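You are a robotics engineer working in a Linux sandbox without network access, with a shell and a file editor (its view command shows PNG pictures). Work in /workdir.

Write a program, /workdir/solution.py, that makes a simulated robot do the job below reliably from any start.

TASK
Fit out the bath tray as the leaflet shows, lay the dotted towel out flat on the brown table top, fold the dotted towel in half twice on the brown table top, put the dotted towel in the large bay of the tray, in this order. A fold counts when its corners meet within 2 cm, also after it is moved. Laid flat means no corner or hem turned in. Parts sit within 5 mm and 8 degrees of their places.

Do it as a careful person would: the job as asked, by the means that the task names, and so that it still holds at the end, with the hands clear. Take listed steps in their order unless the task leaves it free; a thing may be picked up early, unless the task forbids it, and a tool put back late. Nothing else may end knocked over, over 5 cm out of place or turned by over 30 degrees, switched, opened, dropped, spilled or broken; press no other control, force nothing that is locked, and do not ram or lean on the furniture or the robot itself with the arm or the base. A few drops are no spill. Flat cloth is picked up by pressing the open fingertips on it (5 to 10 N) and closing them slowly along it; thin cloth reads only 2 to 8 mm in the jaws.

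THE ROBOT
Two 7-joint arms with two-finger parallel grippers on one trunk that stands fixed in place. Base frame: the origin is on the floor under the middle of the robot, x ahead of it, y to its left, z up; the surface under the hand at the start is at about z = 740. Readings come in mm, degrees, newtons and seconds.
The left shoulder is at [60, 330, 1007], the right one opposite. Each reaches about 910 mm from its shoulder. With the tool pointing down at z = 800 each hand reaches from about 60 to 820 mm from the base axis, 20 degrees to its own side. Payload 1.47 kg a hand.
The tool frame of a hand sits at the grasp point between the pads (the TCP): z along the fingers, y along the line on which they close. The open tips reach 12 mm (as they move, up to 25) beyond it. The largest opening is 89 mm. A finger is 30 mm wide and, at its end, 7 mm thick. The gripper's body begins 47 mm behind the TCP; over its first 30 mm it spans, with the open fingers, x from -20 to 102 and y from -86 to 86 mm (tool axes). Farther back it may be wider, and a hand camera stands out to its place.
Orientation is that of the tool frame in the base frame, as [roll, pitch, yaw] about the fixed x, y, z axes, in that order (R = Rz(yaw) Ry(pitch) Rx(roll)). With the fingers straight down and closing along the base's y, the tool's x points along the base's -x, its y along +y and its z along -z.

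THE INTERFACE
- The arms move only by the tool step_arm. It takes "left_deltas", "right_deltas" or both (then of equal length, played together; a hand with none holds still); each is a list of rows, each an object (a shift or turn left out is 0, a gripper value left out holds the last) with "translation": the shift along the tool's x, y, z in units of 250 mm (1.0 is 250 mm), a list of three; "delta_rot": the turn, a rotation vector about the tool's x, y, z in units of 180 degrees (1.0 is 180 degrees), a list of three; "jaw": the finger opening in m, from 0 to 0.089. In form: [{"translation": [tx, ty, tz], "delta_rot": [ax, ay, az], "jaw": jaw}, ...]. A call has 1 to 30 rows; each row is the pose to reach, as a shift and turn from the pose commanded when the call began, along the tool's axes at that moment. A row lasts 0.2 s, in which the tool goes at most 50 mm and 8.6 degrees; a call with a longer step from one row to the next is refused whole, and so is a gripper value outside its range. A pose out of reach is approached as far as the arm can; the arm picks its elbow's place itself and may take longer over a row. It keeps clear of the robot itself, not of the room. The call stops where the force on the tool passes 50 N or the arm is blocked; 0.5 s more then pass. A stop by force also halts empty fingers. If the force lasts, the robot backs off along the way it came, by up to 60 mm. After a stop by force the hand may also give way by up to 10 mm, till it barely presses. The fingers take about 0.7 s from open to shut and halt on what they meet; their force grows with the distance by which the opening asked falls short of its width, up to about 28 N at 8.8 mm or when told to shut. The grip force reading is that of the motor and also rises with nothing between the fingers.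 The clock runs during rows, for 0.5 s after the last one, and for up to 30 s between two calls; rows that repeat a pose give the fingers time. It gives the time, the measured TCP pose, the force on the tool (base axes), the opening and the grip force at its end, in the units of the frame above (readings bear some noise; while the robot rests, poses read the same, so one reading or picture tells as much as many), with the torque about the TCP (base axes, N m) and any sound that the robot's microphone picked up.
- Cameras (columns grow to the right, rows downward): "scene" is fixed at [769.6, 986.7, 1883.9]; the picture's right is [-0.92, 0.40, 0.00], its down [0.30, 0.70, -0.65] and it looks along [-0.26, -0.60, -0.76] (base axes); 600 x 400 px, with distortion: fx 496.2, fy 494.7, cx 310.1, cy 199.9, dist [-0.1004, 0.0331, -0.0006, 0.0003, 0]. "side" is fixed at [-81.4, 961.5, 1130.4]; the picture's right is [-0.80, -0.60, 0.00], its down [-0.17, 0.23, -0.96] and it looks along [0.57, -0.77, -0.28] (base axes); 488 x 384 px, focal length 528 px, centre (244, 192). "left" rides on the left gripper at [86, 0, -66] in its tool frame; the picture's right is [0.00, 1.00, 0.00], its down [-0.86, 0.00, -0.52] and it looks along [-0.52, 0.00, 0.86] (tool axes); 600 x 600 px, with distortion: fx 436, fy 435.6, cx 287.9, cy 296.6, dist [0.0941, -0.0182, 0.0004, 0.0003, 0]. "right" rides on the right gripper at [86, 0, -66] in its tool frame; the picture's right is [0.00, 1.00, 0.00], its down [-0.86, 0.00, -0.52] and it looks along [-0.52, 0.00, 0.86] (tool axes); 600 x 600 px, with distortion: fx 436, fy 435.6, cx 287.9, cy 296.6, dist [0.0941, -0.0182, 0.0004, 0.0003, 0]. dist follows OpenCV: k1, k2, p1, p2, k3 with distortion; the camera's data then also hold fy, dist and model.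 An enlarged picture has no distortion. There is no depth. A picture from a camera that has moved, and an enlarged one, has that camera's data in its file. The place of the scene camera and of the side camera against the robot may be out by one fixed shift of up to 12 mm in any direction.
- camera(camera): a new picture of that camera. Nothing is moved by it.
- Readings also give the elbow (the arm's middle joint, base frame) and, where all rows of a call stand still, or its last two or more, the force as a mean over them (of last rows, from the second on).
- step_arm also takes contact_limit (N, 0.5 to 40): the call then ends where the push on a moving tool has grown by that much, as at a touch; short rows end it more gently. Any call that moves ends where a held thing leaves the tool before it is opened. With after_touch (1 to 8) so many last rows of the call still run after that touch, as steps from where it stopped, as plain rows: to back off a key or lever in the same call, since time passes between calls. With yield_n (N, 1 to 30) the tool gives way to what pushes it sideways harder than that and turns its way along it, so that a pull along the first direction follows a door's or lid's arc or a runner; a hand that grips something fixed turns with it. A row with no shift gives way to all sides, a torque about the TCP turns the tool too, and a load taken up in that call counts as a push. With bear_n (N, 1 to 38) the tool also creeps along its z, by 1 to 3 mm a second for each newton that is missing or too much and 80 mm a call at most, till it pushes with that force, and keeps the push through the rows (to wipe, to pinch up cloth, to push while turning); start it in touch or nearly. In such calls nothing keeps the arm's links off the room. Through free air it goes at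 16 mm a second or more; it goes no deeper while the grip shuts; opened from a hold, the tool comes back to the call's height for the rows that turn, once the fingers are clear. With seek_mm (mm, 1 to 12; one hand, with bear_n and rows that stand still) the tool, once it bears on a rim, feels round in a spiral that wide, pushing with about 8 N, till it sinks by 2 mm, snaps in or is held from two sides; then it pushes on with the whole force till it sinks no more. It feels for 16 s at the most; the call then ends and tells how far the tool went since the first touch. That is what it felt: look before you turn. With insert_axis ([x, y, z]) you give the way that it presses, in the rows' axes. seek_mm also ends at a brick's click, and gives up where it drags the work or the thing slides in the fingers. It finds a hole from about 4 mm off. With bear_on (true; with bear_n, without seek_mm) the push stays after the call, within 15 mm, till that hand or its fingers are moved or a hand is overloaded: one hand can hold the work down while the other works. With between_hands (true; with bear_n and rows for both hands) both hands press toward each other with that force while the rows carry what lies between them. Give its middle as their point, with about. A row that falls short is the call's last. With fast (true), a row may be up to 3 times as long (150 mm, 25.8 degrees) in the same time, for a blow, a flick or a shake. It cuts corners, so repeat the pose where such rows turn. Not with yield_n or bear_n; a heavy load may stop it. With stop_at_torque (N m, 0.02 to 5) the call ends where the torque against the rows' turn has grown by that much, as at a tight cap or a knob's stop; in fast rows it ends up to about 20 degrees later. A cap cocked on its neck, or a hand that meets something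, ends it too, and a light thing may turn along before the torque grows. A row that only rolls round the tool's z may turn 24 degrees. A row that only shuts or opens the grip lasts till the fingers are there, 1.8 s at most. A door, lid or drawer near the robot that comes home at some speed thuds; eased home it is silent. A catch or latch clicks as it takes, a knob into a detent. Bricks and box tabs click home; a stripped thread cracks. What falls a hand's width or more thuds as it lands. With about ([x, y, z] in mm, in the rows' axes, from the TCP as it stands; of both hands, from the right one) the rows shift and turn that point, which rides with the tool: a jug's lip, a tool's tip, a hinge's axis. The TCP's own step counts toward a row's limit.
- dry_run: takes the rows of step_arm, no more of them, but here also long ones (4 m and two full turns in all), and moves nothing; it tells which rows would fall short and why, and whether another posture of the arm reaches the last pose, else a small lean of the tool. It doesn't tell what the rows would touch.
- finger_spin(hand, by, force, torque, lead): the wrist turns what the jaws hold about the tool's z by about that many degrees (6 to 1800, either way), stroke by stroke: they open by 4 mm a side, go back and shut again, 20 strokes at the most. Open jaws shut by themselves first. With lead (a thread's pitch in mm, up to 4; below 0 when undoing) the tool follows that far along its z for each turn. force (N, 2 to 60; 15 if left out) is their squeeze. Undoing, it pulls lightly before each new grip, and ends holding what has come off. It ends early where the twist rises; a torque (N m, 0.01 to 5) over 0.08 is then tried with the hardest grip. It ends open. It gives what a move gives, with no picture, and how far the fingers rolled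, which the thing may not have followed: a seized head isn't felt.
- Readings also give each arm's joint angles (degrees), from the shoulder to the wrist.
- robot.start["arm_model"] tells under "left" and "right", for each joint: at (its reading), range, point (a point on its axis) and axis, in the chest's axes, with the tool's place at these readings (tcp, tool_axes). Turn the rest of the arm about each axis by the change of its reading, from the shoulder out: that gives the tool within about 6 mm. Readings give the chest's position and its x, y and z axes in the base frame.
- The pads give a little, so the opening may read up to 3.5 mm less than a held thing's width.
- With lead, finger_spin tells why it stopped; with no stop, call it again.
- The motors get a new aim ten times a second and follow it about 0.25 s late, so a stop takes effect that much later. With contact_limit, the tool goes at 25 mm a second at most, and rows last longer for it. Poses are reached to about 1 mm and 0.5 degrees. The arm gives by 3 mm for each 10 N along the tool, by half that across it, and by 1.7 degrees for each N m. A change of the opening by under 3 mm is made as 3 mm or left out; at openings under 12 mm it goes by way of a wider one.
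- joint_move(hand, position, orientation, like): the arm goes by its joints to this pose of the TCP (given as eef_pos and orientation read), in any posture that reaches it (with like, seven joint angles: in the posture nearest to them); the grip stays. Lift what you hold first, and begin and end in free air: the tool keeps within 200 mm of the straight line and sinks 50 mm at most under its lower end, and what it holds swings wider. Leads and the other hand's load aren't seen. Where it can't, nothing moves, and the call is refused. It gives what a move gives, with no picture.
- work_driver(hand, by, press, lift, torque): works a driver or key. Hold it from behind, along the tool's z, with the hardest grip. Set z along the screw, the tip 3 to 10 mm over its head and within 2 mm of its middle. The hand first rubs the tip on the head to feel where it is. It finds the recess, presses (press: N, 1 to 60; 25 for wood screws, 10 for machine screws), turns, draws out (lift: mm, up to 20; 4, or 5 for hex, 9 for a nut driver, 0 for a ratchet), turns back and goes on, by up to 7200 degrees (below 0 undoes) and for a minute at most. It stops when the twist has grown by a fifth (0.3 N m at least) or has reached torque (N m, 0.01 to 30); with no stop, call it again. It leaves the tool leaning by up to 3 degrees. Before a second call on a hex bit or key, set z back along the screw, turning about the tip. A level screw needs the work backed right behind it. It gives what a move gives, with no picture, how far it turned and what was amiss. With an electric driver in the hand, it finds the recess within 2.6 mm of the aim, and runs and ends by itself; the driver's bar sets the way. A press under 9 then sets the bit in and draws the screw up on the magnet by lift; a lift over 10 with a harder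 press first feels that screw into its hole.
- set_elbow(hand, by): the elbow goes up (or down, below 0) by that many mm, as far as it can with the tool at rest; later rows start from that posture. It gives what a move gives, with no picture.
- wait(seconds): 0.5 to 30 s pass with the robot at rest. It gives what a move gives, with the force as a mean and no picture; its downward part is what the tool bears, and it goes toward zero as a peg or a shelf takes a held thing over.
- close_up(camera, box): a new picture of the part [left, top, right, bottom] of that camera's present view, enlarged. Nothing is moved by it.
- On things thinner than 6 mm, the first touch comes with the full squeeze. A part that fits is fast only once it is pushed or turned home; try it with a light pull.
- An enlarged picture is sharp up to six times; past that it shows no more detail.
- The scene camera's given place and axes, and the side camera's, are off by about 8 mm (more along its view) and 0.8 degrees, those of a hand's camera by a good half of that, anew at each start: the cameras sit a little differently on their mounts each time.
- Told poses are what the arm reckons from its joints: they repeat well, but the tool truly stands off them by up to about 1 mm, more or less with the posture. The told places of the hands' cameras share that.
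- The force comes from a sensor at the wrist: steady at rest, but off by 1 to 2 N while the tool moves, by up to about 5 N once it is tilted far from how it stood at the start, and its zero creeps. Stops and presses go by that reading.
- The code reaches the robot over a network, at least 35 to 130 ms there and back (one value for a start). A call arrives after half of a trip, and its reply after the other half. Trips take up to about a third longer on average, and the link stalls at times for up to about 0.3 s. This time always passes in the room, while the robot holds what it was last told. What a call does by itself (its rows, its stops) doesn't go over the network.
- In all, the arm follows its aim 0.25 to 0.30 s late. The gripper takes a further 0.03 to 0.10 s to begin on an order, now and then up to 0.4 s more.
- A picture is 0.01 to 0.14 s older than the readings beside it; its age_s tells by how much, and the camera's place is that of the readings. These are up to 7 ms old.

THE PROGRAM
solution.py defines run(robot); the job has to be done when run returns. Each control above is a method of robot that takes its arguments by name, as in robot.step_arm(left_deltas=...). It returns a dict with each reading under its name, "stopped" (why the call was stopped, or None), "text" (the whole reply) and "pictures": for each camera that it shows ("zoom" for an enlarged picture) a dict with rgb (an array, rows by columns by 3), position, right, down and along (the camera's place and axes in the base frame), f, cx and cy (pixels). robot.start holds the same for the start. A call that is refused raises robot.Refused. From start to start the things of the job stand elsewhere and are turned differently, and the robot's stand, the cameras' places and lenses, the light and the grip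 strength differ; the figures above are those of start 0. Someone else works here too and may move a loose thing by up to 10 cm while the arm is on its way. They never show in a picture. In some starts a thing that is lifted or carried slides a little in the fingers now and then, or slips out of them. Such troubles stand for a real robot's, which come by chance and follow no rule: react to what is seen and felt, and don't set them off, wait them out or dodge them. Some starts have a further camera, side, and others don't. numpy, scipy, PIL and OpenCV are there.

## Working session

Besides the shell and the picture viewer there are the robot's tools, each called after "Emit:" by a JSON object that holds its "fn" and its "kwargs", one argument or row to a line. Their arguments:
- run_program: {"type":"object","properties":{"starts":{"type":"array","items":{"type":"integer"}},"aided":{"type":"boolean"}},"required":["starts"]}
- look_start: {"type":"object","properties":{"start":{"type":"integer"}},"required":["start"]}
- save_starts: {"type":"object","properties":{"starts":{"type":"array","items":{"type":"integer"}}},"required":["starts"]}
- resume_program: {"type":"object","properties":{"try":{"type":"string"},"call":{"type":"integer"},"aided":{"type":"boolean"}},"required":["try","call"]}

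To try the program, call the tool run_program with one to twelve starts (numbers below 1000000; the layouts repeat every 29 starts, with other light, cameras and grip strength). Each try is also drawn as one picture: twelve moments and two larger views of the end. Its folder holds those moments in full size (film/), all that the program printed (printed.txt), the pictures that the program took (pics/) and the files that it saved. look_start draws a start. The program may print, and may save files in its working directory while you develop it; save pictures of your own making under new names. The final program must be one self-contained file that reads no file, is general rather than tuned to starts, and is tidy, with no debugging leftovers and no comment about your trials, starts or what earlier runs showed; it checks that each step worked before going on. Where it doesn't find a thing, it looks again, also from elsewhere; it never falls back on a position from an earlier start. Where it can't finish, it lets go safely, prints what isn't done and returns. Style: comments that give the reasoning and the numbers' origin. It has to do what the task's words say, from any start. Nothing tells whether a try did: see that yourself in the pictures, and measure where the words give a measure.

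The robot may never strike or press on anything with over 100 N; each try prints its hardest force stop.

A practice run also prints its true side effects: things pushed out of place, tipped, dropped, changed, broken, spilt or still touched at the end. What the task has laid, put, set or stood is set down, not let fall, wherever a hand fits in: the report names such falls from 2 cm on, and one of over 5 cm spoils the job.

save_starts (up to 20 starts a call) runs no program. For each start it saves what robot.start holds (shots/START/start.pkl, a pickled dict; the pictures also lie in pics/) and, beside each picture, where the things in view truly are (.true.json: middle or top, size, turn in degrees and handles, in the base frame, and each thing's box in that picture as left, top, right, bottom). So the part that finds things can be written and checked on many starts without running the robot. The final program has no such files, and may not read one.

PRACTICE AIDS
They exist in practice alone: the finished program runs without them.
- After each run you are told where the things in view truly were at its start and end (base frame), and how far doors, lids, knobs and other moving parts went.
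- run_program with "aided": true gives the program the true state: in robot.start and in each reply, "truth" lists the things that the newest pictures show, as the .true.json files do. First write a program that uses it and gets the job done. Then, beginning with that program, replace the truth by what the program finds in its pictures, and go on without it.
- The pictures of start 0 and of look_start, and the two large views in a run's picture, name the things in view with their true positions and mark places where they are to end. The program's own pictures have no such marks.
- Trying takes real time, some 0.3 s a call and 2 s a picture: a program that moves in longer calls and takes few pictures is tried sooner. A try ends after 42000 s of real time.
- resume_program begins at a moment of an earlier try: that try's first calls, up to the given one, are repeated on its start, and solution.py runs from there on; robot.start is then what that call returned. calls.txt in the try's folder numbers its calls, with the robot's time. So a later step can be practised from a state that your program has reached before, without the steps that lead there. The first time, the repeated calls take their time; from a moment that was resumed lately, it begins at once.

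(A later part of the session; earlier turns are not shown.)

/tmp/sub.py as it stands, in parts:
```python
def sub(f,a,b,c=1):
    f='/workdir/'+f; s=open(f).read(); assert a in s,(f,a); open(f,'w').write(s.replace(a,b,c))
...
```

```bash
cd /workdir; cat src/e_cell.py
```

```text
# ---------------------------------------------------------------------------------------------
# What stands where, and how to move and look among it
# ---------------------------------------------------------------------------------------------

PARTS = (SOAP, DISH, GREEN, ORANGE, PLAIN, STAND)   # easiest first: each one found is masked out
CHEST = grid([135], range(-330, 331, 30), range(950, 1071, 30))  # its front, between the shoulders

# Camera places and forward leans from which the hands see the table, well above the leaflet.
LOOKOUTS = {'left': [((520, 330, 1220), 20), ((420, 480, 1180), 20), ((740, 420, 1200), 26),
                     ((700, 160, 1200), 26)],
            'right': [((520, -330, 1220), 20), ((720, -200, 1200), 32)]}
MORE_LOOKOUTS = {'left': [((560, 560, 1150), 20), ((430, 120, 1150), 20), ((760, 300, 1120), 42)],
                 'right': [((500, -60, 1150), 20), ((620, -440, 1150), 26)]}


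def camera_pose(hand, eye, heading, lean):
    """The pose that puts the hand's camera at `eye`."""
    pose = np.array([*eye, heading, *lean], float)
    return in_range(hand, shifted(pose, -tool_axes(pose) @ LENS))


def hand_blocks(opening):
    """Blocks round the fingertips, fingers, knuckles, body, camera and wrist (tool axes)."""
    tip, half = tip_length(opening), opening / 2
    return np.array([[(-15, -half - 12, tip - 40), (15, half + 12, tip)],
                     [(-18, -half - 24, tip - 55), (18, half + 24, tip - 40)],
                     [(-18, -half - 42, -110), (18, half + 42, tip - 55)],
                     [(-25, -55, -110), (40, 55, -47)],
                     [(40, -27, -110), (108, 27, -47)],
                     [(-48, -48, -300), (60, 48, -110)]])


def hand_parts(pose, opening):
    """Points all over each of those blocks."""
    return [pose[:3] + grid(*np.linspace(low, high, 6).T) @ tool_axes(pose).T
            for low, high in hand_blocks(opening)]


def clearance(pose, opening, points, floor=True):
    """The least gap between the hand and these points, or between its body and the table."""
    axes, blocks = tool_axes(pose), hand_blocks(opening)
    local = (points - pose[:3]) @ axes
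    outside = np.maximum(blocks[:, :1] - local, local - blocks[:, 1:])
    lowest = pose[2] + (blocks[1:] * axes[2]).min(1).sum(1).min()
    return min(norm(np.maximum(outside, 0)).min(initial=500), lowest - TABLE * floor)


class Cell(Arms):
    """The robot with its picture of the table."""

    def __init__(self, robot):
        super().__init__(robot)
        self.cameras = {hand: Camera() for hand in SIDE}
        self.things = {}                    # by shape, as last seen
        self.loads = {}                     # by hand: the part it holds, in the tool's axes
        self.lost = {}                      # by shape: where a missing part last was
        self.leaflet = self.walls = np.empty((0, 3))
        self.heap = np.empty((0, 3))        # points over the crumpled towel
        self.table_edge = None

    # Moving ------------------------------------------------------------------------------------

    def obstacles(self, *but):
        skins = [thing.skin for shape, thing in self.things.items() if shape not in but]
        return np.vstack([CHEST, self.leaflet, self.walls, *skins])

    def hand_parts(self, hand):
        return hand_parts(self.pose(hand), self.opening(hand))

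    def load_at(self, hand, pose):
        load, axes = self.loads[hand], tool_axes(pose)
        return Thing(load.shape, pose[:3] + axes @ load.centre, axes @ load.axes)

    def routes(self, hand, start, goal):
        """Ways from one pose to another: straight, then ever higher and farther round.

        With a load, round is better than over: what slips from low down mostly stays standing.
        """
        yield [goal]
        detours = ((0, 0), (-100, 0), (-50, 120), (-200, 0), (-50, 250), (80, 120), (100, 0))
        dislike = 5 if hand in self.loads else 0.5
        ways = sorted(itertools.product(detours, (0, 20, 45, 90, 150)),
                      key=lambda way: norm(way[0]) + dislike * way[1])
        for (ahead, aside), rise in ways:
            height = max(start[2], goal[2]) + rise
            first, last = lifted_to(start, height), lifted_to(goal, height)
            middle = (first[:3] + last[:3]) / 2 + [ahead, SIDE[hand] * aside, 0]
            detour = [np.array([*middle, *end[3:]]) for end in (first, last)] if ahead else []
            yield [shifted((start + goal) / 2, [ahead, SIDE[hand] * aside, rise]), goal]
            yield [first, *detour, last, goal]
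            if detour:
                yield [*detour, goal]

    def travel(self, hand, goal, opening=None):
        """Go through free air, by the first route that keeps the hand and its load clear."""
        self.mind_elbow(hand)
        points = np.vstack([self.obstacles(), self.heap, *self.hand_parts(OTHER[hand])])
        tree = cKDTree(points)
        widest = max(self.opening(hand), opening or 0)

        def gap(pose):
            if not 2 < spare_reach(hand, pose) < 518 or abs(wrist_roll(hand, pose)) > 175:
                return -50.0
            gaps = [clearance(pose, widest, points)]
            if hand in self.loads:
                load = self.load_at(hand, pose)
                gaps += [tree.query(load.skin)[0].min(), load.skin[:, 2].min() - TABLE,
                         load.centre[0] - self.table_edge]      # never over the floor
            return min(gaps)

        start = self.pose(hand)
        ends = [(end[:3], max(gap(end) - 2, 1)) for end in (start, goal)]

        def room(pose):
            """The share of the wanted gap; that is 16, but less close to a cramped end."""
            return gap(pose) / min(16, *(had + norm(pose[:3] - end) / 10 for end, had in ends))

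        best = (0, None)
        for route in self.routes(hand, start, goal):
            poses = [pose for a, b in zip([start, *route], route)
                     for pose in np.linspace(a, b, int(abs(b - a).max() / 20) + 2)[1:]]
            shares = list(itertools.takewhile(lambda share: share > best[0], map(room, poses)))
            if len(shares) == len(poses):
                best = (min(shares), route)
            if best[0] >= 1:
                break
        if best[1] is None:
            raise Trouble(f'there is no clear way for the {hand} hand')
        self.move({hand: best[1]}, opening=opening)

    def park(self, hand):
        """Wait out on the arm's own side, out of the other hand's way and sight."""
        place = np.array([380, 540 if hand == 'left' else self.things[TRAY].centre[1] - 140, 1020])
        if norm(place - self.place(hand)) > 20:
            roll = np.clip(wrist_roll(hand, self.pose(hand)), -120, 120)
            heading = angle_of(place - shoulder(hand)) + SIDE[hand] * (180 + roll)
            self.travel(hand, np.array([*place, heading, 0, 0]), OPEN)
            if abs(self.readings[hand + '_joint angles'][2]) > 25:      # the upper arm is twisted
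                with contextlib.suppress(Trouble):
                    self.by_joints(hand, self.pose(hand))

    # Looking -----------------------------------------------------------------------------------

    def look(self, hand):
        camera = self.cameras[hand]
        picture = self.call('camera', camera=hand)['pictures'][hand]
        view = View(picture, camera, self.place(hand), self.axes(hand), self.opening(hand))
        if camera.table_tones is None:
            # The upper half of the first view is mostly table, and what lies on it is paler.
            pixels = tones(blur(view.rgb[:300], 2)).reshape(-1, 3)
            camera.table_tones = np.median(pixels[pixels[:, 2] < np.quantile(pixels[:, 2], 0.7)], 0)
        return view

    def look_from(self, hand, eye, lean):
        self.travel(hand, camera_pose(hand, eye, 180, (lean, 0)), OPEN)
        return self.look(hand)

    def scan(self, hand, lookouts):
        self.park(OTHER[hand])
        return [self.look_from(hand, *lookout) for lookout in lookouts[hand]]

    def look_at(self, hand, point, distance, heading, slant=31):
        """View a point from about this heading, `slant` degrees off the vertical."""
        points = np.vstack([self.obstacles(), self.heap, *self.hand_parts(OTHER[hand])])
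        changes = grid(np.arange(-180, 180, 15), (0, -15, 15, -30), (0, 60, 120))
        for spin, tip, farther in sorted(changes, key=lambda change: abs(change) @ [1, 2, 0.5]):
            ahead = toward(heading + spin)
            way = toward(slant + tip)
            eye = point - (distance + farther) * np.array([*ahead * way[1], -way[0]])
            pose = camera_pose(hand, eye, heading + spin, ahead * (slant + tip - 31))
            if reachable(hand, pose) and clearance(pose, OPEN, points) > 20:
                self.travel(hand, pose, OPEN)
                return self.look(hand)
        raise Trouble(f'the {hand} hand cannot get a view of {np.round(point)}')

    def covers(self, shape):
        """What may hide part of this shape from a camera above, or be taken for it."""
        known = self.things.get(shape)
        top = known.skin[:, 2].max() if known else TABLE
        others = [thing.skin for thing in self.things.values() if thing.shape not in (shape, TRAY)]
        others += [self.things[TRAY].world(wall) for wall in TRAY_WALLS]
        loads = [self.load_at(hand, self.pose(hand)).skin for hand in self.loads]
        pictured = [] if known else [self.leaflet]
        return [skin for skin in others if skin[:, 2].max() > top + 3] + loads + pictured

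    def recheck(self, view, shape):
        """Update a thing from this view, as it may have been moved; tells if it was found.

        The tray's many parallel edges also match a little way off, so its place is kept while
        it still fits there.
        """
        known, covers = self.things[shape], self.covers(shape)
        if shape is TRAY:
            thing = confirm(view, known, 2, covers, STILL, 0.3)
            if is_sure(thing, 1.3):
                return True
        else:
            thing = confirm(view, known, 15, covers)
        if not is_sure(thing, 1.6):
            guess, step = known, 2.5 if shape is TRAY else 1.3
            for radius in (130, 40):
                guess = search(view, guess, radius, min(known.period / 2, 45), step, covers)
            guess = confirm(view, guess, 8, covers)
            thing = best_of([thing, guess]) if is_sure(guess) else thing
        if not is_sure(thing, 0.4 if norm(thing.centre - known.centre) < 4 else 1):
            return False
        for part in list(self.things.values()):
            if shape is TRAY and part.sunk:
                self.things[part.shape] = part.riding(known, thing)
        self.things[shape] = thing
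        return True

    def view_tray(self, heading=165):
        """A fresh picture of the narrow bays from end to end, which also updates the tray."""
        self.park('left')
        for distance in (290, 420):
            view = self.look_at('right', self.things[TRAY].world([10, 75, 35]), distance, heading)
            if self.recheck(view, TRAY):
                return view
        raise Trouble('the tray is no longer where it was')

    def matches(self, views, shape, rests):
        """Likely places of a missing part anywhere on the table, the best first."""
        guesses = [Thing.on_table(shape, (self.table_edge + 330, 100), rest) for rest in rests]
        found = [seek(view, guess, np.array([330, 680]), self.covers(shape))
                 for view, guess in itertools.product(views, guesses)]
        return sorted((each for each in found if is_sure(each, 0.7)), key=lambda each: -each.score)

    def examine(self, shape, place):
        """Look for a missing part near this place; tells if it was found.

        One picture fits several ways of resting, but only the true one fits from all sides.
        """
        hand = 'left' if place[1] > 0 else 'right'
        self.park(OTHER[hand])
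        views = self.circle_over(hand, at_height(place, TABLE + 20), 310)
        covers = self.covers(shape)
        in_tray = (abs(self.things[TRAY].local(place)) < TRAY.size / 2)[:2].all()
        on_towel = norm((self.heap - place)[:, :2]).min(initial=99) < 30
        lifts = (0, 6, 14, 24) if on_towel else (0, 6) if in_tray else [0]
        found = []
        for view, rest, lift in itertools.product(views[::2], shape.rests, lifts):
            thing = seek(view, Thing.on_table(shape, place, rest).moved(lift * UP), 120, covers)
            if is_sure(thing, 0.6):
                thing.score = np.mean([confirm(each, thing, 2, covers, STILL).score
                                       for each in views])
                found.append(thing)
        if is_sure(best_of(found), 0.9):
            self.things[shape] = best_of(found)
        return shape in self.things

    def find(self, shape):
        """Look for a missing part where it last was, then all over the table."""
        def places():
            if shape in self.lost:
                yield self.lost.pop(shape)
            for lookouts in (LOOKOUTS, MORE_LOOKOUTS):
                views = self.scan('right', lookouts) + self.scan('left', lookouts)
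                found = self.matches(views, shape, shape.rests)
                for _ in range(3):
                    yield from (each.centre for each in found[:1])
                    found = [each for each in found if norm(each.centre - found[0].centre) > 90]

        for place in places():
            with contextlib.suppress(Trouble):
                if self.examine(shape, place):
                    return
        raise Trouble(f'the {shape.name} was not found')

    def calibrate(self, views, shapes):
        """Find how the camera truly sits on the hand: things stay put while the hand turns.

        Each view is first matched by itself, and at several heights: at a wrong scale, the two
        edges of a wall get mixed up.
        """
        sightings = []
        for view, shape in itertools.product(views, shapes):
            known, covers = self.things[shape], self.covers(shape)
            if Sighting(view, known, 1).share_in_sight > 0.45:
                thing = best_of(confirm(view, known.moved(rise * UP), 35, covers, FLOATING, 0.45)
                                for rise in ((-14, -7, 0, 7, 14) if shape is TRAY else [0]))
                if is_sure(thing):
                    sightings.append(Sighting(view, thing, 1.2, covers))
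        for slack in (10, 2, 0.7, 0.7) if sightings else ():
            things = [self.things[shape] for shape in shapes]
            self.things.update(zip(shapes, adjust(sightings, things, RESTING, view.camera, slack)))
            if slack < 1:
                sightings = [Sighting(each.view, self.things[each.thing.shape], 1.2,
                                      self.covers(each.thing.shape)) for each in sightings]

    def circle_over(self, hand, point, distance):
        """Views of one point from headings that lie far apart."""
        bearing = angle_of(point - shoulder(hand))
        return [self.look_at(hand, point, distance, bearing + SIDE[hand] * (180 + roll))
                for roll in (-140, -70, 10)]

    def straighten(self):
        """Go up to the first lookouts by the joints: elbows up, and the last joints mid-range."""
        self.glide({hand: lifted_to(self.pose(hand), 1100) for hand in SIDE}, opening=OPEN)
        for hand in sorted(SIDE, key=lambda hand: SIDE[hand] * self.place(hand)[1]):
            eye, lean = LOOKOUTS[hand][0]
            self.by_joints(hand, camera_pose(hand, eye, 180, (lean, 0)))

    def survey(self):
        """Find the tray, the table's edge, the leaflet and the parts, and calibrate the cameras."""
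        self.straighten()
        views = {hand: [self.look_from(hand, *lookout) for lookout in LOOKOUTS[hand]]
                 for hand in ('right', 'left')}
        self.find_tray(views['right'])
        tray = self.things[TRAY]
        every = views['left'] + views['right']
        nearest = tray.skin[:, 0].min()
        self.table_edge = find_table_edge(every, nearest - 20) or nearest
        # The room's walls may stand just behind the 690 deep table and not far right of the tray.
        back, side, heights = self.table_edge + 700, tray.centre[1] - 370, range(740, 1400, 40)
        self.walls = np.vstack([grid([back], np.arange(side, 800, 40), heights),
                                grid(np.arange(100, back, 40), [side], heights)])
        self.find_leaflet(every)
        for shape in PARTS:
            part = best_of(self.matches(views['left'], shape, [UPRIGHT]))
            if is_sure(part):
                self.things[shape] = part
        self.note_heap(every)

        parts = [shape for shape in PARTS if shape in self.things]
        if parts:
            handy = min((self.things[shape].centre for shape in parts),
                        key=lambda centre: norm(centre[:2] - (480, 330)))
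            self.calibrate(views['left'] + self.circle_over('left', handy, 290), parts)
        self.park('left')
        close = self.circle_over('right', tray.world([0, 80, 21]), 215)
        self.calibrate(views['right'] + close, [TRAY])
        self.find_leaflet(every)
        self.note_heap(every)
        for shape in PARTS:
            if shape not in self.things:
                with contextlib.suppress(Trouble):
                    self.find(shape)

    def find_tray(self, views):
        more = (self.look_from('right', *lookout) for lookout in MORE_LOOKOUTS['right'])
        for view in itertools.chain(views, more):
            tray = search(view, Thing.on_table(TRAY, view.eye, UPRIGHT), 240, 180, 3)
            self.things[TRAY] = confirm(view, tray, 12)
            if is_sure(confirm(view, tray, 12, freedom=FLOATING)):
                return
        raise Trouble('the tray was not found')

    def find_leaflet(self, views):
        low, high = np.array([self.table_edge, -600]), np.array([self.table_edge + 690, 600])
        more = ([self.look_from(hand, *lookout) for lookout in MORE_LOOKOUTS[hand]]
                for hand in SIDE)
        for extra in itertools.chain([[]], more):
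            views += extra
            leaflet = find_leaflet(views, low, high, [self.things[TRAY].skin])
            if leaflet is not None:
                self.leaflet = leaflet
                return
        raise Trouble('the leaflet was not found')

    def note_heap(self, views):
        """Mark where the crumpled towel lies: it rises to some 70 mm in its middle."""
        votes = 0
        for view in views:
            plan = Plan(view, (self.table_edge, -600), (1000, 600), TABLE + 15, 1.5, [self.leaflet])
            votes = votes + plan.seen * (dotted_ground(plan) - 0.45)
        count, labels, stats, _ = cv2.connectedComponentsWithStats((votes > 0).astype(np.uint8))
        if count > 1:
            towel = labels == 1 + stats[1:, cv2.CC_STAT_AREA].argmax()
            towel = cv2.morphologyEx(towel.astype(np.uint8), cv2.MORPH_CLOSE, disc(14))
            depth = cv2.distanceTransform(cv2.dilate(towel, disc(3)), cv2.DIST_L2, 3)[::7, ::7]
            heights = TABLE + np.minimum(10 + 1.5 * plan.step * depth, 70)
            self.heap = at_height(plan.xy[::7, ::7], heights)[depth > 0]
```

```bash
cd /workdir; cat tools/mocktest.py; cat tools/mock.py; cat tools/dev.py; cat tools/fs.py
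```

```text
exec(open('/workdir/tools/mock.py').read())
import traceback
np.set_printoptions(suppress=True,linewidth=200)
for k,case in CASES.items():
    if len(sys.argv)>1 and str(k) not in sys.argv[1:]: continue
    r,c=mock_cell(*case); t0=time.time(); f=Folder(c); c.view_tray=lambda: c.look_at('right', c.things[TRAY].world([-25, 95, 35]), 210, 180); print('##',k,case[:2],f.corner,f.corner-case[:2]-[320,0],'cpu %.1f'%(time.time()-t0),end=' ')
    r.towel=(f.corner+[-160,205],0.5,r.towel[2]); f.true_up=lambda *a: False
    _p=c.play
    def play(paths,op,**k):
        if sys._getframe(1).f_code.co_name=='iron': r.ironed+=len(paths)
        return _p(paths,op,**k)
    c.play=play; _i=f.iron
    def iron(e,*a,**k):
        r.ironed=0; _i(e,*a,**k)
        if r.ironed<len(e): r.log.append(f'call - ironed {r.ironed}/{len(e)}')
    f.iron=iron
    def attempt(name,fn):
        r.log.clear()
        try: fn()
        except Exception: print('\n   FAIL',name,[x.name for x in traceback.extract_tb(sys.exc_info()[2])][2:],sys.exc_info()[1],end=''); f.holds={}; [c.glide({h:lifted_to(c.pose(h),max(900,c.place(h)[2]))}) for h in SIDE]
        seen={}; [seen.setdefault(l.split()[1],l) for l in r.log]; [print('\n   ',name,l,end='') for l in list(seen.values())[:2]]
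    for sp in (440,360,270,360):
        r.spans=[sp]; attempt(f'spread{sp}',f.spread)
    for h,i in (('left',1),('right',0)):
        F=f.overview(520).frame(); c.park('left'); attempt('draw'+h,lambda:(f.take(Pinch(h,F[i],SIDE[h])),f.draw_out(h)))
    F=f.overview(520).frame()
    for a,b in ((0,1),(2,3)): attempt(f'tug{a}{b}',lambda:f.slide({'right':F[a],'left':F[b]},{'right':[(0,-8)],'left':[(0,8)]}))
    [attempt('iron',lambda:f.iron(cs)) for cs in by_hands(F,range(4))]
    attempt('fold1',f.smooth); r.towel=(f.corner+[-240,205],0.5,(160,410))
    attempt('fold2',f.fold_again); r.towel=(f.corner+[-240,102.5],0.5,(160,205))
    attempt('stow',f.stow); r.towel=(f.centre,0.5,(205,160)); attempt('inspect',f.inspect)
    print(' sim',round(r.t),'cpu',round(time.time()-t0))
"""kinematic stand-in for the robot: catches coding errors and infeasible plans before a long run"""
exec(open('/workdir/tools/vload.py').read())
class Mock:
    class Refused(Exception): pass
    def __init__(s, edge, ty):
        s.p={'left':np.array([460,270,1031,180,0,0.]),'right':np.array([460,-270,1031,-180,0,0.])}; s.w={h:88.7 for h in SIDE}; s.t=0; s.n=0
        s.towel=(np.array([edge+175,ty+260]),3,(320,410)); s.spans=[]; s.log=[]
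        s.start=s.reply(); s.start['pictures']={}
    def reply(s,stopped=None):
        r={'stopped':stopped,'time_s':s.t,'text':''}
        for h,p in s.p.items():
            r.update({h+'_eef_pos':p[:3].tolist(),h+'_orientation':Rotation.from_matrix(tool_axes(p)).as_euler('xyz',degrees=True).tolist(),h+'_gripper_width':s.w[h],h+'_contact_force':[0,0,3],h+'_finger_force':0,h+'_elbow':(shoulder(h)+[0,0,297]).tolist(),h+'_joint angles':[0]*6+[wrist_roll(h,p)]})
        return r
    def step_arm(s,contact_limit=None,**k):
        base={h:s.p[h].copy() for h in SIDE if h+'_deltas' in k}; s.t+=.6; s.n+=1
        for i in range(len(k[next(iter(base))+'_deltas'])):
            s.t+=.2
            for h,b in base.items():
                row=k[h+'_deltas'][i]; A=tool_axes(b)
                q=pose_from(b[:3]+A@np.array(row.get('translation',[0,0,0]))*250,A@turn(np.array(row.get('delta_rot',[0,0,0]))*180),s.p[h][3])
                ang=np.degrees(Rotation.from_matrix(tool_axes(q)@tool_axes(s.p[h]).T).magnitude())
                if norm((q-s.p[h])[:3])>50*(1+2*k.get('fast',0)) or ang>8.6*(1+2*k.get('fast',0)): raise s.Refused(f'row {i} too long')
                if not 0<spare_reach(h,q)<520 or abs(wrist_roll(h,q))>172: s.log.append(f'call {s.n} {h} {q.round()} spare {spare_reach(h,q):.0f} roll {wrist_roll(h,q):.0f}')
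                s.p[h]=q
                if 'jaw' in row: s.w[h]=max(row['jaw']*1000,2.5)
            g=clearance(s.p['left'],s.w['left'],np.vstack(hand_parts(s.p['right'],s.w['right'])))
            if g<8: s.log.append(f'call {s.n} hands {g:.0f} {s.p["left"].round()} {s.p["right"].round()} {s.w}')
            W={h:(p[:3]-247*tool_axes(p)[:,2]) for h,p in s.p.items()}; g=min(norm((np.linspace(W[h],shoulder(h))-W[OTHER[h]])[:,:2]).min() for h in SIDE)
            if g<118: s.log.append(f'call {s.n} arms {g:.0f} {s.p["left"].round()} {s.p["right"].round()}')
            for h in base:
                g=clearance(s.p[h],s.w[h],s.cell.obstacles())
                if g<2: s.log.append(f'call {s.n} {h} {s.p[h].round()} gap {g:.0f}')
            if contact_limit and len(base)==2 and s.spans and norm((s.p['left']-s.p['right'])[:3])>s.spans[0]: s.spans.pop(0); return s.reply('touch')
            if contact_limit and any(s.p[h][2]-tip_length(s.w[h])<TABLE+2 for h in base): return s.reply('touch')
        return s.reply()
    def joint_move(s,hand,position,orientation,like):
        s.p[hand]=in_range(hand,pose_from(position,Rotation.from_euler('xyz',orientation,degrees=True).as_matrix(),0)); return s.reply()
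    def wait(s,seconds): return s.reply()
    def camera(s,camera):
        p=s.p[camera]; A=tool_axes(p); pic=dict(position=p[:3]+A@LENS,right=A@[0,1,0],down=A@[-.857,0,-.515],along=A@[-.515,0,.857],f=436,cx=300,cy=300)
        x,y=np.meshgrid(*[(np.arange(1200)+.5-600)/872]*2); d=x[...,None]*pic['right']+y[...,None]*pic['down']+pic['along']
        P=(pic['position']+d*((743-pic['position'][2])/np.minimum(d[...,2:],-.01)))[...,:2]-s.towel[0]
        v=P@toward(s.towel[1])+s.towel[2][0]/2; u=P@toward(s.towel[1]+90)+s.towel[2][1]/2
        inside=(u>0)&(v>0)&(v<s.towel[2][0])&(u<s.towel[2][1]); odd=u//13.666%2
        dot=(np.hypot(u%13.666-6.83,(v+6.83*odd)%13.666-6.83)<3.3)&(v>3.5)&(v<s.towel[2][0]-3.5)
        im=np.where(inside[...,None],np.where(dot[...,None],[30,45,95],[235,230,215]),[130,92,70]).astype(np.uint8)
        pic['rgb']=cv2.GaussianBlur(cv2.resize(im,(600,600),interpolation=cv2.INTER_AREA),(0,0),.6)
        r=s.reply(); r['pictures']={camera:pic}; return r
def mock_cell(edge,ty,footR,footL):
    r=Mock(edge,ty); c=r.cell=Cell(r); c.table_edge=edge; c.things[TRAY]=Thing(TRAY,[edge+180,ty-143,761],np.eye(3))
    for st in LEAFLET_STEPS: c.things[st[0]]=Fitter(c).seat(*st)
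    a,b=np.add(footR,[edge,ty]),np.add(footL,[edge,ty]); sh,ac=grid(np.linspace(0,1,22),np.linspace(-212,212,30)).T
    c.leaflet=np.vstack([np.stack([sh*155,ac,sh*265],1),np.stack([sh*193,ac,0*sh],1)])@turn(UP*(angle_of(b-a)-90)).T+at_height((a+b)/2,TABLE)
    c.walls=np.vstack([grid([edge+700], np.arange(ty-513, 800, 40), range(740,1400,40)),grid(np.arange(100, edge+700, 40), [ty-513], range(740,1400,40))])
    c.heap=at_height([r.towel[0]],760)
    for cam in c.cameras.values(): cam.table_tones=tones(np.array([130,92,70.]))
    return r,c
CASES=pickle.load(open('/workdir/tools/rooms.pkl','rb'))

# ---- development logging (never part of the final file)
import os as _os, sys as _sys, time as _time, pickle as _pickle, traceback as _tb
START = int(_os.getcwd().split('start')[-1].split('_')[0]) if 'start' in _os.getcwd() else 0
_log = open('log.txt', 'w', buffering=1); _D = dict(n=0, truth=None, t0=_time.time(), t=0, views=0, cell=None)
np.set_printoptions(precision=1, suppress=True, linewidth=250)
_NAMES = {'bottle stand': STAND, 'blue soap dish': DISH, 'yuzu soap': SOAP, 'small body wash bottle': GREEN, 'small conditioner bottle': PLAIN, 'small shampoo bottle': ORANGE, 'cypress bath tray': TRAY}
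def _s(a):
    if isinstance(a, Thing): return f'<{a.shape.name} {_s(a.centre)} y{a.yaw:.1f} t{np.degrees(np.arccos(np.clip(a.axes[2,2],-1,1))):.1f} s{a.score:.2f}>'
    if isinstance(a, (Solid, Bottle)): return a.name
    if isinstance(a, Tip): return f'<{"pt" if a.hems is None else "C" + "-+"[int(np.linalg.det(a.hems) > 0)]} {a.place[0]:.0f},{a.place[1]:.0f} a{angle_of(a.inward):.0f} s{a.score:.2f} f{a.free:.1f}>'
    if isinstance(a, Pinch): return f'{a.hand}:[{_s(a.tip)},{a.facing:.0f}] {a.opening:.0f}'
    if isinstance(a, View): return f'view{a.number}'
    if isinstance(a, np.ndarray): return f'array{a.shape}' if a.size > 24 else _s(a.tolist())
    if isinstance(a, (list, tuple)): return '[' + ','.join(_s(x) for x in a) + ']'
    if isinstance(a, dict): return '{' + ','.join(f'{_s(k)}:{_s(v)}' for k, v in a.items()) + '}'
    if isinstance(a, (float, np.floating)): return f'{a:.1f}'
    return str(a)[:300] if not isinstance(a, str) else a
def print(*a): _log.write(f'[{_D["n"]} {_D["t"]:.0f}s {_time.time()-_D["t0"]:.0f}r] ' + ' '.join(_s(x) for x in a) + '\n')
def true(name):
    for t in _D['truth'] or ():
        if t['name'] == name or _NAMES.get(t['name']) is name: return t
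def _tr(shape):
    t = true(shape)
    return f"true{_s(t['centre'])} y{t['yaw']+90} t{t['tilt']}" if t else ''
def _wrap(owner, name, after=None, quiet=False):
    f = getattr(owner, name)
    def g(self, *a, **k):
        if not quiet: print('>', name, *a, *([k] if k else []))
        r = f(self, *a, **k)
        if after: after(self, r, *a, **k)
        return r
    setattr(owner, name, g)
def _called(self, r, control, **k):
    _D['n'] += 1; _D['t'] = r.get('time_s', _D['t']); _D['cell'] = self
    if r.get('truth'): _D['truth'] = r['truth']
    if _time.time() - _D['t0'] > globals().get('LIMIT', 1e9): raise RuntimeError('dev time limit')
    if control != 'camera':
        hs = [h for h in SIDE if h + '_deltas' in k or k.get('hand') == h]
        print('  .', control[:5], *[f"{h[0]}{len(k.get(h+'_deltas',[]))} {_s(self.pose(h))} F{_s(self.force(h))} w{self.opening(h)} g{self.readings[h+'_finger_force']:.0f} q{[round(v) for v in self.readings[h+'_joint angles']]}".replace(', ', ',') for h in hs])
        for h in getattr(self, 'loads', ()):
            t = true(self.loads[h].shape)
            if t: print('  . load off', (np.array(t['centre']) - self.load_at(h, self.pose(h)).centre) @ self.axes(h), 'tilt', t['tilt'])
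    if r.get('stopped'): print('  . stopped:', r['stopped'][:90])
    if 'seek_mm' in k: print('  seek:', r['text'][-260:].replace(chr(10), ' '))
def _looked(self, v, hand):
    v.number = _D['views']; _D['views'] += 1
    _os.makedirs('views', exist_ok=True)
    pic = dict(v.picture); pic['rgb'] = cv2.imencode('.png', pic['rgb'])[1]
    _pickle.dump(dict(pic=pic, hand=hand, pos=self.place(hand), rot=self.axes(hand), w=self.opening(hand), mount=v.camera.mount, tones=v.camera.table_tones, truth=_D['truth'], n=_D['n'],
                      things={k.name: (t.centre, t.axes) for k, t in self.things.items()}, loads={h: (t.shape.name, t.centre, t.axes) for h, t in self.loads.items()}), open(f'views/{v.number}.pkl', 'wb'))
    print('  look', hand, v)
def save_state(cell):
    _pickle.dump(dict(cams={h: (c.mount, c.table_tones) for h, c in cell.cameras.items()}, things={k.name: (t.centre, t.axes) for k, t in cell.things.items()}, leaflet=cell.leaflet, heap=cell.heap, edge=cell.table_edge), open('state.pkl', 'wb'))
def load_state(cell, f):
    s = _pickle.load(open(f, 'rb')); by = {k.name: k for k in _NAMES.values()}
    for h, (m, t) in s['cams'].items(): cell.cameras[h].mount, cell.cameras[h].table_tones = m, t
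    cell.things = {by[n]: Thing(by[n], *v) for n, v in s['things'].items()}; cell.leaflet, cell.heap, cell.table_edge = s['leaflet'], s['heap'], s['edge']
_wrap(Arms, 'call', _called, True); _wrap(Cell, 'look', _looked, True)
_wrap(Cell, 'recheck', lambda s, r, v, k: print('  recheck', r, s.things[k], _tr(k)), True)
_wrap(Cell, 'matches', lambda s, r, v, k, rests: print('  matches', k, r[:4], _tr(k)), True)
_wrap(Cell, 'examine', lambda s, r, k, p: print('  examined', k, s.things.get(k), _tr(k)))
_wrap(Cell, 'survey', lambda s, r: (save_state(s), print('surveyed', {h: c.mount for h, c in s.cameras.items()}, 'edge', s.table_edge, 'leaflet', s.leaflet[[0, 29], :2], *[f'\n      {_s(t)} {_tr(k)}' for k, t in s.things.items()])))
for _n in ('pick', 'set_down', 'insert', 'plan_tipping', 'recover'): _wrap(Fitter, _n)
_wrap(Fitter, 'lower', lambda s, r, *a: print('  lowered to', r), True)
_wrap(Fitter, 'fit_out', lambda s, r: (save_state(s.cell), print('FITTED')), True)
_wrap(Fitter, 'is_seated', lambda s, r, step: print('SEATED' if r else 'NOT SEATED', s.seat(*step), _tr(step[0])), True)
_confirm = confirm
def confirm(view, guess, radius, covers=(), freedom=RESTING, least=0.6):
    t = _confirm(view, guess, radius, covers, freedom, least)
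    if freedom is not RESTING or least in (0.1, 0.4): print('  confirm', view, t, 'shift', t.centre - guess.centre, _tr(t.shape))
    return t
def _tw():
    t = true('dotted towel'); return f"{_s(np.array(t['own_corners']).astype(int))} open {t['lies_open']} top {t.get('top_z')} " + str({k: v for k, v in t.items() if k not in ('name', 'centre', 'corners', 'own_corners', 'lies_open', 'top_z', 'box')} or '') if t else ''
_wrap(Folder, 'overview', lambda s, r, *a: print('TOP', r.plan.view, f'area {r.area / LONG / SHORT:.3f}', _tw(), 'frame', np.array([t.place for t in r.frame()]).round().astype(int), 'sides', r.sides().round().astype(int), 'blunt', [round(t.missing) for t in r.frame()], 'tips', r.tips()[:4]), True)
_wrap(Folder, 'close_on', lambda s, r, p: print('PINCHED', {p.hand: s.cell.opening(p.hand)}))
_wrap(Folder, 'stretch', lambda s, r: print('STRETCHED', r, {h: s.cell.opening(h) for h in s.holds}), True)
_wrap(Folder, 'find_room', lambda s, r: (save_state(s.cell), print('ROOM', r, r - [s.cell.table_edge + SHORT, s.cell.things[TRAY].centre[1] + 143])), True)
for _n in ('take', 'let_go', 'recover', 'spread', 'smooth', 'iron', 'slide', 'draw_out', 'lay_open', 'fold', 'fold_again', 'unfold', 'stow', 'inspect'): _wrap(Folder, _n)
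#HOOKS
_run = run
def run(robot):
    _D['truth'] = robot.start.get('truth')
    try: _run(robot)
    except Exception: print(_tb.format_exc()); _sys.stdout.write('EXC\n')
    print('END')
#!/usr/bin/env python3
"""fs.py RUN : true corners through the last fold sequence"""
import sys,re
for r in sys.argv[1:]:
    L=open(f'/workdir/runs/{r}/log.txt').read().split('\n'); print('==',r)
    idx=[i for i,l in enumerate(L) if re.search(r'> fold( |$)',l)]
    if not idx: continue
    tops=[i for i in range(idx[-1]) if ' TOP ' in L[i]]
    v=''
    for l in L[tops[-1]:]:
        m=re.search(r'look \w+ view(\d+)',l)
        if m: v=m.group(1)
        m=re.search(r'^\[(\d+) .*?\] (PEEK \w+( \w+)?|TOP).*? (\[\[.*?\]\]) open \S+ top (\S+)',l)
        if m: print(m.group(1),'v'+v,m.group(2).replace('PEEK ',''),m.group(4).replace('],[',' | ').strip('[]'),'top',m.group(5))
        elif re.search(r'> (fold|stow|stroke|unfold)|Trying',l): print('  ',l.split('] ',1)[1][:60])
        elif 'PINCHED' in l: print('     ',l.split('] ',1)[1][:60])
```

```bash
cd /workdir; cat > /tmp/e.py <<'EOF'
exec(open('/workdir/tools/sub.py').read())
f='h_towel'
EOF
cat tools/sub.py; cat src/g_cloth.py
```

```text
def sub(f,a,b,c=1):
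    f='/workdir/'+f; s=open(f).read(); assert a in s,(f,a); open(f,'w').write(s.replace(a,b,c))
def between(f,a,b,new):
    f='/workdir/'+f; s=open(f).read(); i=s.index(a); j=s.index(b,i+1) if b else len(s); open(f,'w').write(s[:i]+new+s[j:])


# ---------------------------------------------------------------------------------------------
# Reading the towel
#
# Its dots stand in 30 rows parallel to the short hems, 13.7 apart both ways, every other row set
# off by half. Places on the cloth are (along the long hem, along the short hem) from a corner.
# A fold cuts through dots and a hem never does, which tells a corner from a mere point.
# ---------------------------------------------------------------------------------------------

LONG, SHORT = 410.0, 320.0
HALF_PITCH = 6.83
GLARE = 1.5             # by how much the white cloth's outline seems to lie outside its hem


class CornerPattern:
    """The dots round a corner; the row along its short hem is a full one or an offset one."""

    def __init__(self, offset):
        steps = grid(range(-3, 10, 2), range(10))
        steps = steps[((steps[:, 0] // 2 + steps[:, 1] + offset) % 2 == 1) & (steps.sum(1) < 11)]
        dots = HALF_PITCH * steps[np.argsort(steps.max(1) + steps.sum(1) / 2)]
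        self.dots = dots[dots.min(1) > 0]
        self.left_out = dots[(dots[:, 0] > 0) & (dots[:, 1] == 0)][:2]  # the hem would cut them
        self.beyond = dots[(dots[:, 0] < 0) & (dots[:, 1] > 0)][:5]

    def carry(self, found, places):
        """Where places on the cloth lie, going by the nearest of the dots found so far."""
        known = np.c_[self.dots[:found.shape[1]], np.ones(found.shape[1])]
        shares = []
        for place in places:
            weights = np.exp(-norm(known[:, :2] - place) / 9)
            shares.append([*place, 1] @ np.linalg.pinv(known * weights[:, None]) * weights)
        return np.array(shares) @ found

    def hems(self, found):
        """What a millimetre along either hem comes to on the table."""
        known = self.dots[:found.shape[1]]
        return np.linalg.pinv(known - known.mean(0)) @ found


class Tip:
    """A place to take the towel by. A true corner has `hems`: its long and its short one's way."""

    def __init__(self, place, inward, hems=None, score=1.0, free=1.0):
        self.place, self.inward, self.hems = place, unit(inward), hems
        self.score = score      # how surely it is a corner
        self.free = free        # the share of bare table round it
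        self.missing = 0.0      # by how much the cloth falls short of it

    def bite(self, depth):
        return self.place + depth * self.inward


class Cloth:
    """The towel as one view shows it."""

    def __init__(self, view, centre, radius, z=TABLE + 3, covers=()):
        self.plan = plan = Plan(view, centre[:2] - radius, centre[:2] + radius, z, 0.6, covers)
        dots = dots_of(plan).astype(np.uint8)
        self.dots = plan.low + cv2.connectedComponentsWithStats(dots)[3][1:] * plan.step
        near = plan.seen & (cv2.distanceTransform(1 - dots, cv2.DIST_L2, 3) * plan.step < 13)
        red, blue = np.moveaxis(plan.tones[..., :2] + plan.tones[..., 2:], -1, 0)
        brightest = cv2.dilate(blur(blue, 1), disc(6 / plan.step))
        self.white = near & (blue > np.maximum(brightest - 0.5, 0.3))
        self.mask = self.white | near & (blur(blue - red, 1) > 0.45)
        solid = cv2.morphologyEx(self.mask.astype(np.uint8), cv2.MORPH_CLOSE, disc(3))
        contours, _ = cv2.findContours(cv2.morphologyEx(solid, cv2.MORPH_OPEN, disc(3)),
                                       cv2.RETR_EXTERNAL, cv2.CHAIN_APPROX_NONE)
        contour = max(contours, key=cv2.contourArea, default=np.zeros((1, 1, 2), np.int32))
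        self.area = cv2.contourArea(contour) * plan.step ** 2
        self.outline = plan.low + contour[:, 0] * plan.step
        inner_sight = cv2.erode(plan.seen.astype(np.uint8), disc(5), borderValue=0)
        self.cut = self.share(inner_sight, self.outline[None])[0] < 0.5

    def share(self, mask, points):
        return sample(mask.astype(np.float32), (points - self.plan.low) / self.plan.step)

    def match(self, pattern):
        """Try every three neighbouring dots as the first three of a corner.

        The pattern has to go on from them inward, and to end at both hems with a white margin.
        """
        tree = cKDTree(self.dots)
        near = tree.query(self.dots, 7)[1]
        found = np.vstack([self.dots[near[:, [0, *pair]]]
                           for pair in itertools.permutations(range(1, 7), 2)])
        fit, weights = 0, 1 / pattern.dots[3:].sum(1)
        for place, weight in zip(pattern.dots[3:], weights / weights.sum()):
            guess = pattern.carry(found, [place])
            miss, index = tree.query(guess)
            found = np.hstack([found, np.where(miss[..., None] < 4.5, self.dots[index], guess)])
            fit = fit + weight * np.clip(1.4 - miss[:, 0] / 4, 0, 1)

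        def beside_hems(mask, inset, line):
            return np.minimum(*[self.share(mask, pattern.carry(found, places)).mean(1)
                                for places in (grid([inset], line), grid(line, [inset]))])

        margin = beside_hems(self.white, 2.0, np.arange(3, 46, 2))
        free = beside_hems(self.plan.seen & ~self.mask, -5, np.arange(0, 30, 2))
        left_out = self.share(self.white, pattern.carry(found, pattern.left_out + [0, 2])).mean(1)
        goes_on = (tree.query(pattern.carry(found, pattern.beyond))[0] < 3).mean(1)
        hems = pattern.hems(found[:, :7])
        most, least = np.linalg.svd(hems, compute_uv=False).T
        regular = np.clip(2 * least - 0.6, 0, 1) * np.clip(4.6 - 3 * most, 0, 1)
        scores = fit * regular * margin * (0.5 + 0.5 * left_out) * np.minimum(1.2 - goes_on, 1)
        places = pattern.carry(found, [(0, 0)])[:, 0]
        return [Tip(places[k], hems[k].sum(0), unit(hems[k]), scores[k], free[k])
                for k in np.flatnonzero(scores > 0.62)]

    def corners(self):
        """The true corners that lie open, on the table or on other cloth; the surest first."""
        corners = []
        if len(self.dots) > 12:
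            matches = self.match(CornerPattern(0)) + self.match(CornerPattern(1))
            for corner in sorted(matches, key=lambda corner: -corner.score - corner.free):
                if all(norm(corner.place - other.place) > 20 for other in corners):
                    corners.append(corner)
        return corners

    def tips(self):
        """Corners that can be taken alone, then the outline's other sharp points."""
        tips = [corner for corner in self.corners() if corner.free > 0.8]
        arms = unit([np.roll(self.outline, way * 42, 0) - self.outline for way in (1, -1)])
        inward = unit(arms.sum(0))
        convex = self.share(self.mask, (self.outline + 8 * inward)[None])[0] > 0.5
        whole = ~(self.cut | np.roll(self.cut, 20) | np.roll(self.cut, -20))
        sharpness = np.where(convex & whole, (arms[0] * arms[1]).sum(1), -1)
        for k in np.argsort(-sharpness)[:np.sum(sharpness > -0.75)]:
            if all(norm(self.outline[k] - other.place) > 30 for other in tips):
                tips.append(Tip(self.outline[k], inward[k], score=0.2 + 0.2 * sharpness[k]))
        return tips

    def box(self):
        """The corners of the least rectangle round it: near right, near left, far right, far left."""
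        points = cv2.boxPoints(cv2.minAreaRect(self.outline.astype(np.float32))).astype(float)
        return np.array([max(points, key=lambda point: point @ way) for way in grid((-1, 1), (-1, 1))])

    def frame(self):
        """The same four as the hems give them, whatever has become of the corners themselves.

        Each is where the two sides' lines cross, fitted over 90 mm beside what is missing.
        """
        box, frame = self.box(), []
        for k, corner in enumerate(box):
            axes = unit(box[[k ^ 1, k ^ 2]] - corner)
            local, fits = (self.outline - corner) @ axes.T, []
            start = np.clip(1.5 * norm(local).min() + 8, 30, 90)
            for along, across in (local.T, local.T[::-1]):
                side = (abs(along - start - 45) < 45) & (across < 0.5 * along + 10)
                fits.append(np.polyfit(along[side], across[side], 1) if side.sum() > 30 else (0, 30))
            (slope_a, offset_a), (slope_b, offset_b) = fits
            crossing = np.linalg.solve([[-slope_a, 1], [1, -slope_b]], [offset_a, offset_b])
            frame.append(Tip(corner + (crossing + GLARE) @ axes, axes.sum(0)))
            frame[k].missing = norm(self.outline - frame[k].place).min()
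        return frame

    def middle(self, first, second):
        """The middle of the side between two corners of the frame, facing the opposite one."""
        places = np.array([corner.place for corner in self.frame()])
        middle = places[[first, second]].mean(0)
        return Tip(middle, places.mean(0) - middle)

    def sides(self):
        """The lengths of the frame's right, left, near and far side."""
        places = np.array([corner.place for corner in self.frame()])
        return norm(places[[0, 1, 0, 2]] - places[[2, 3, 1, 3]])
```

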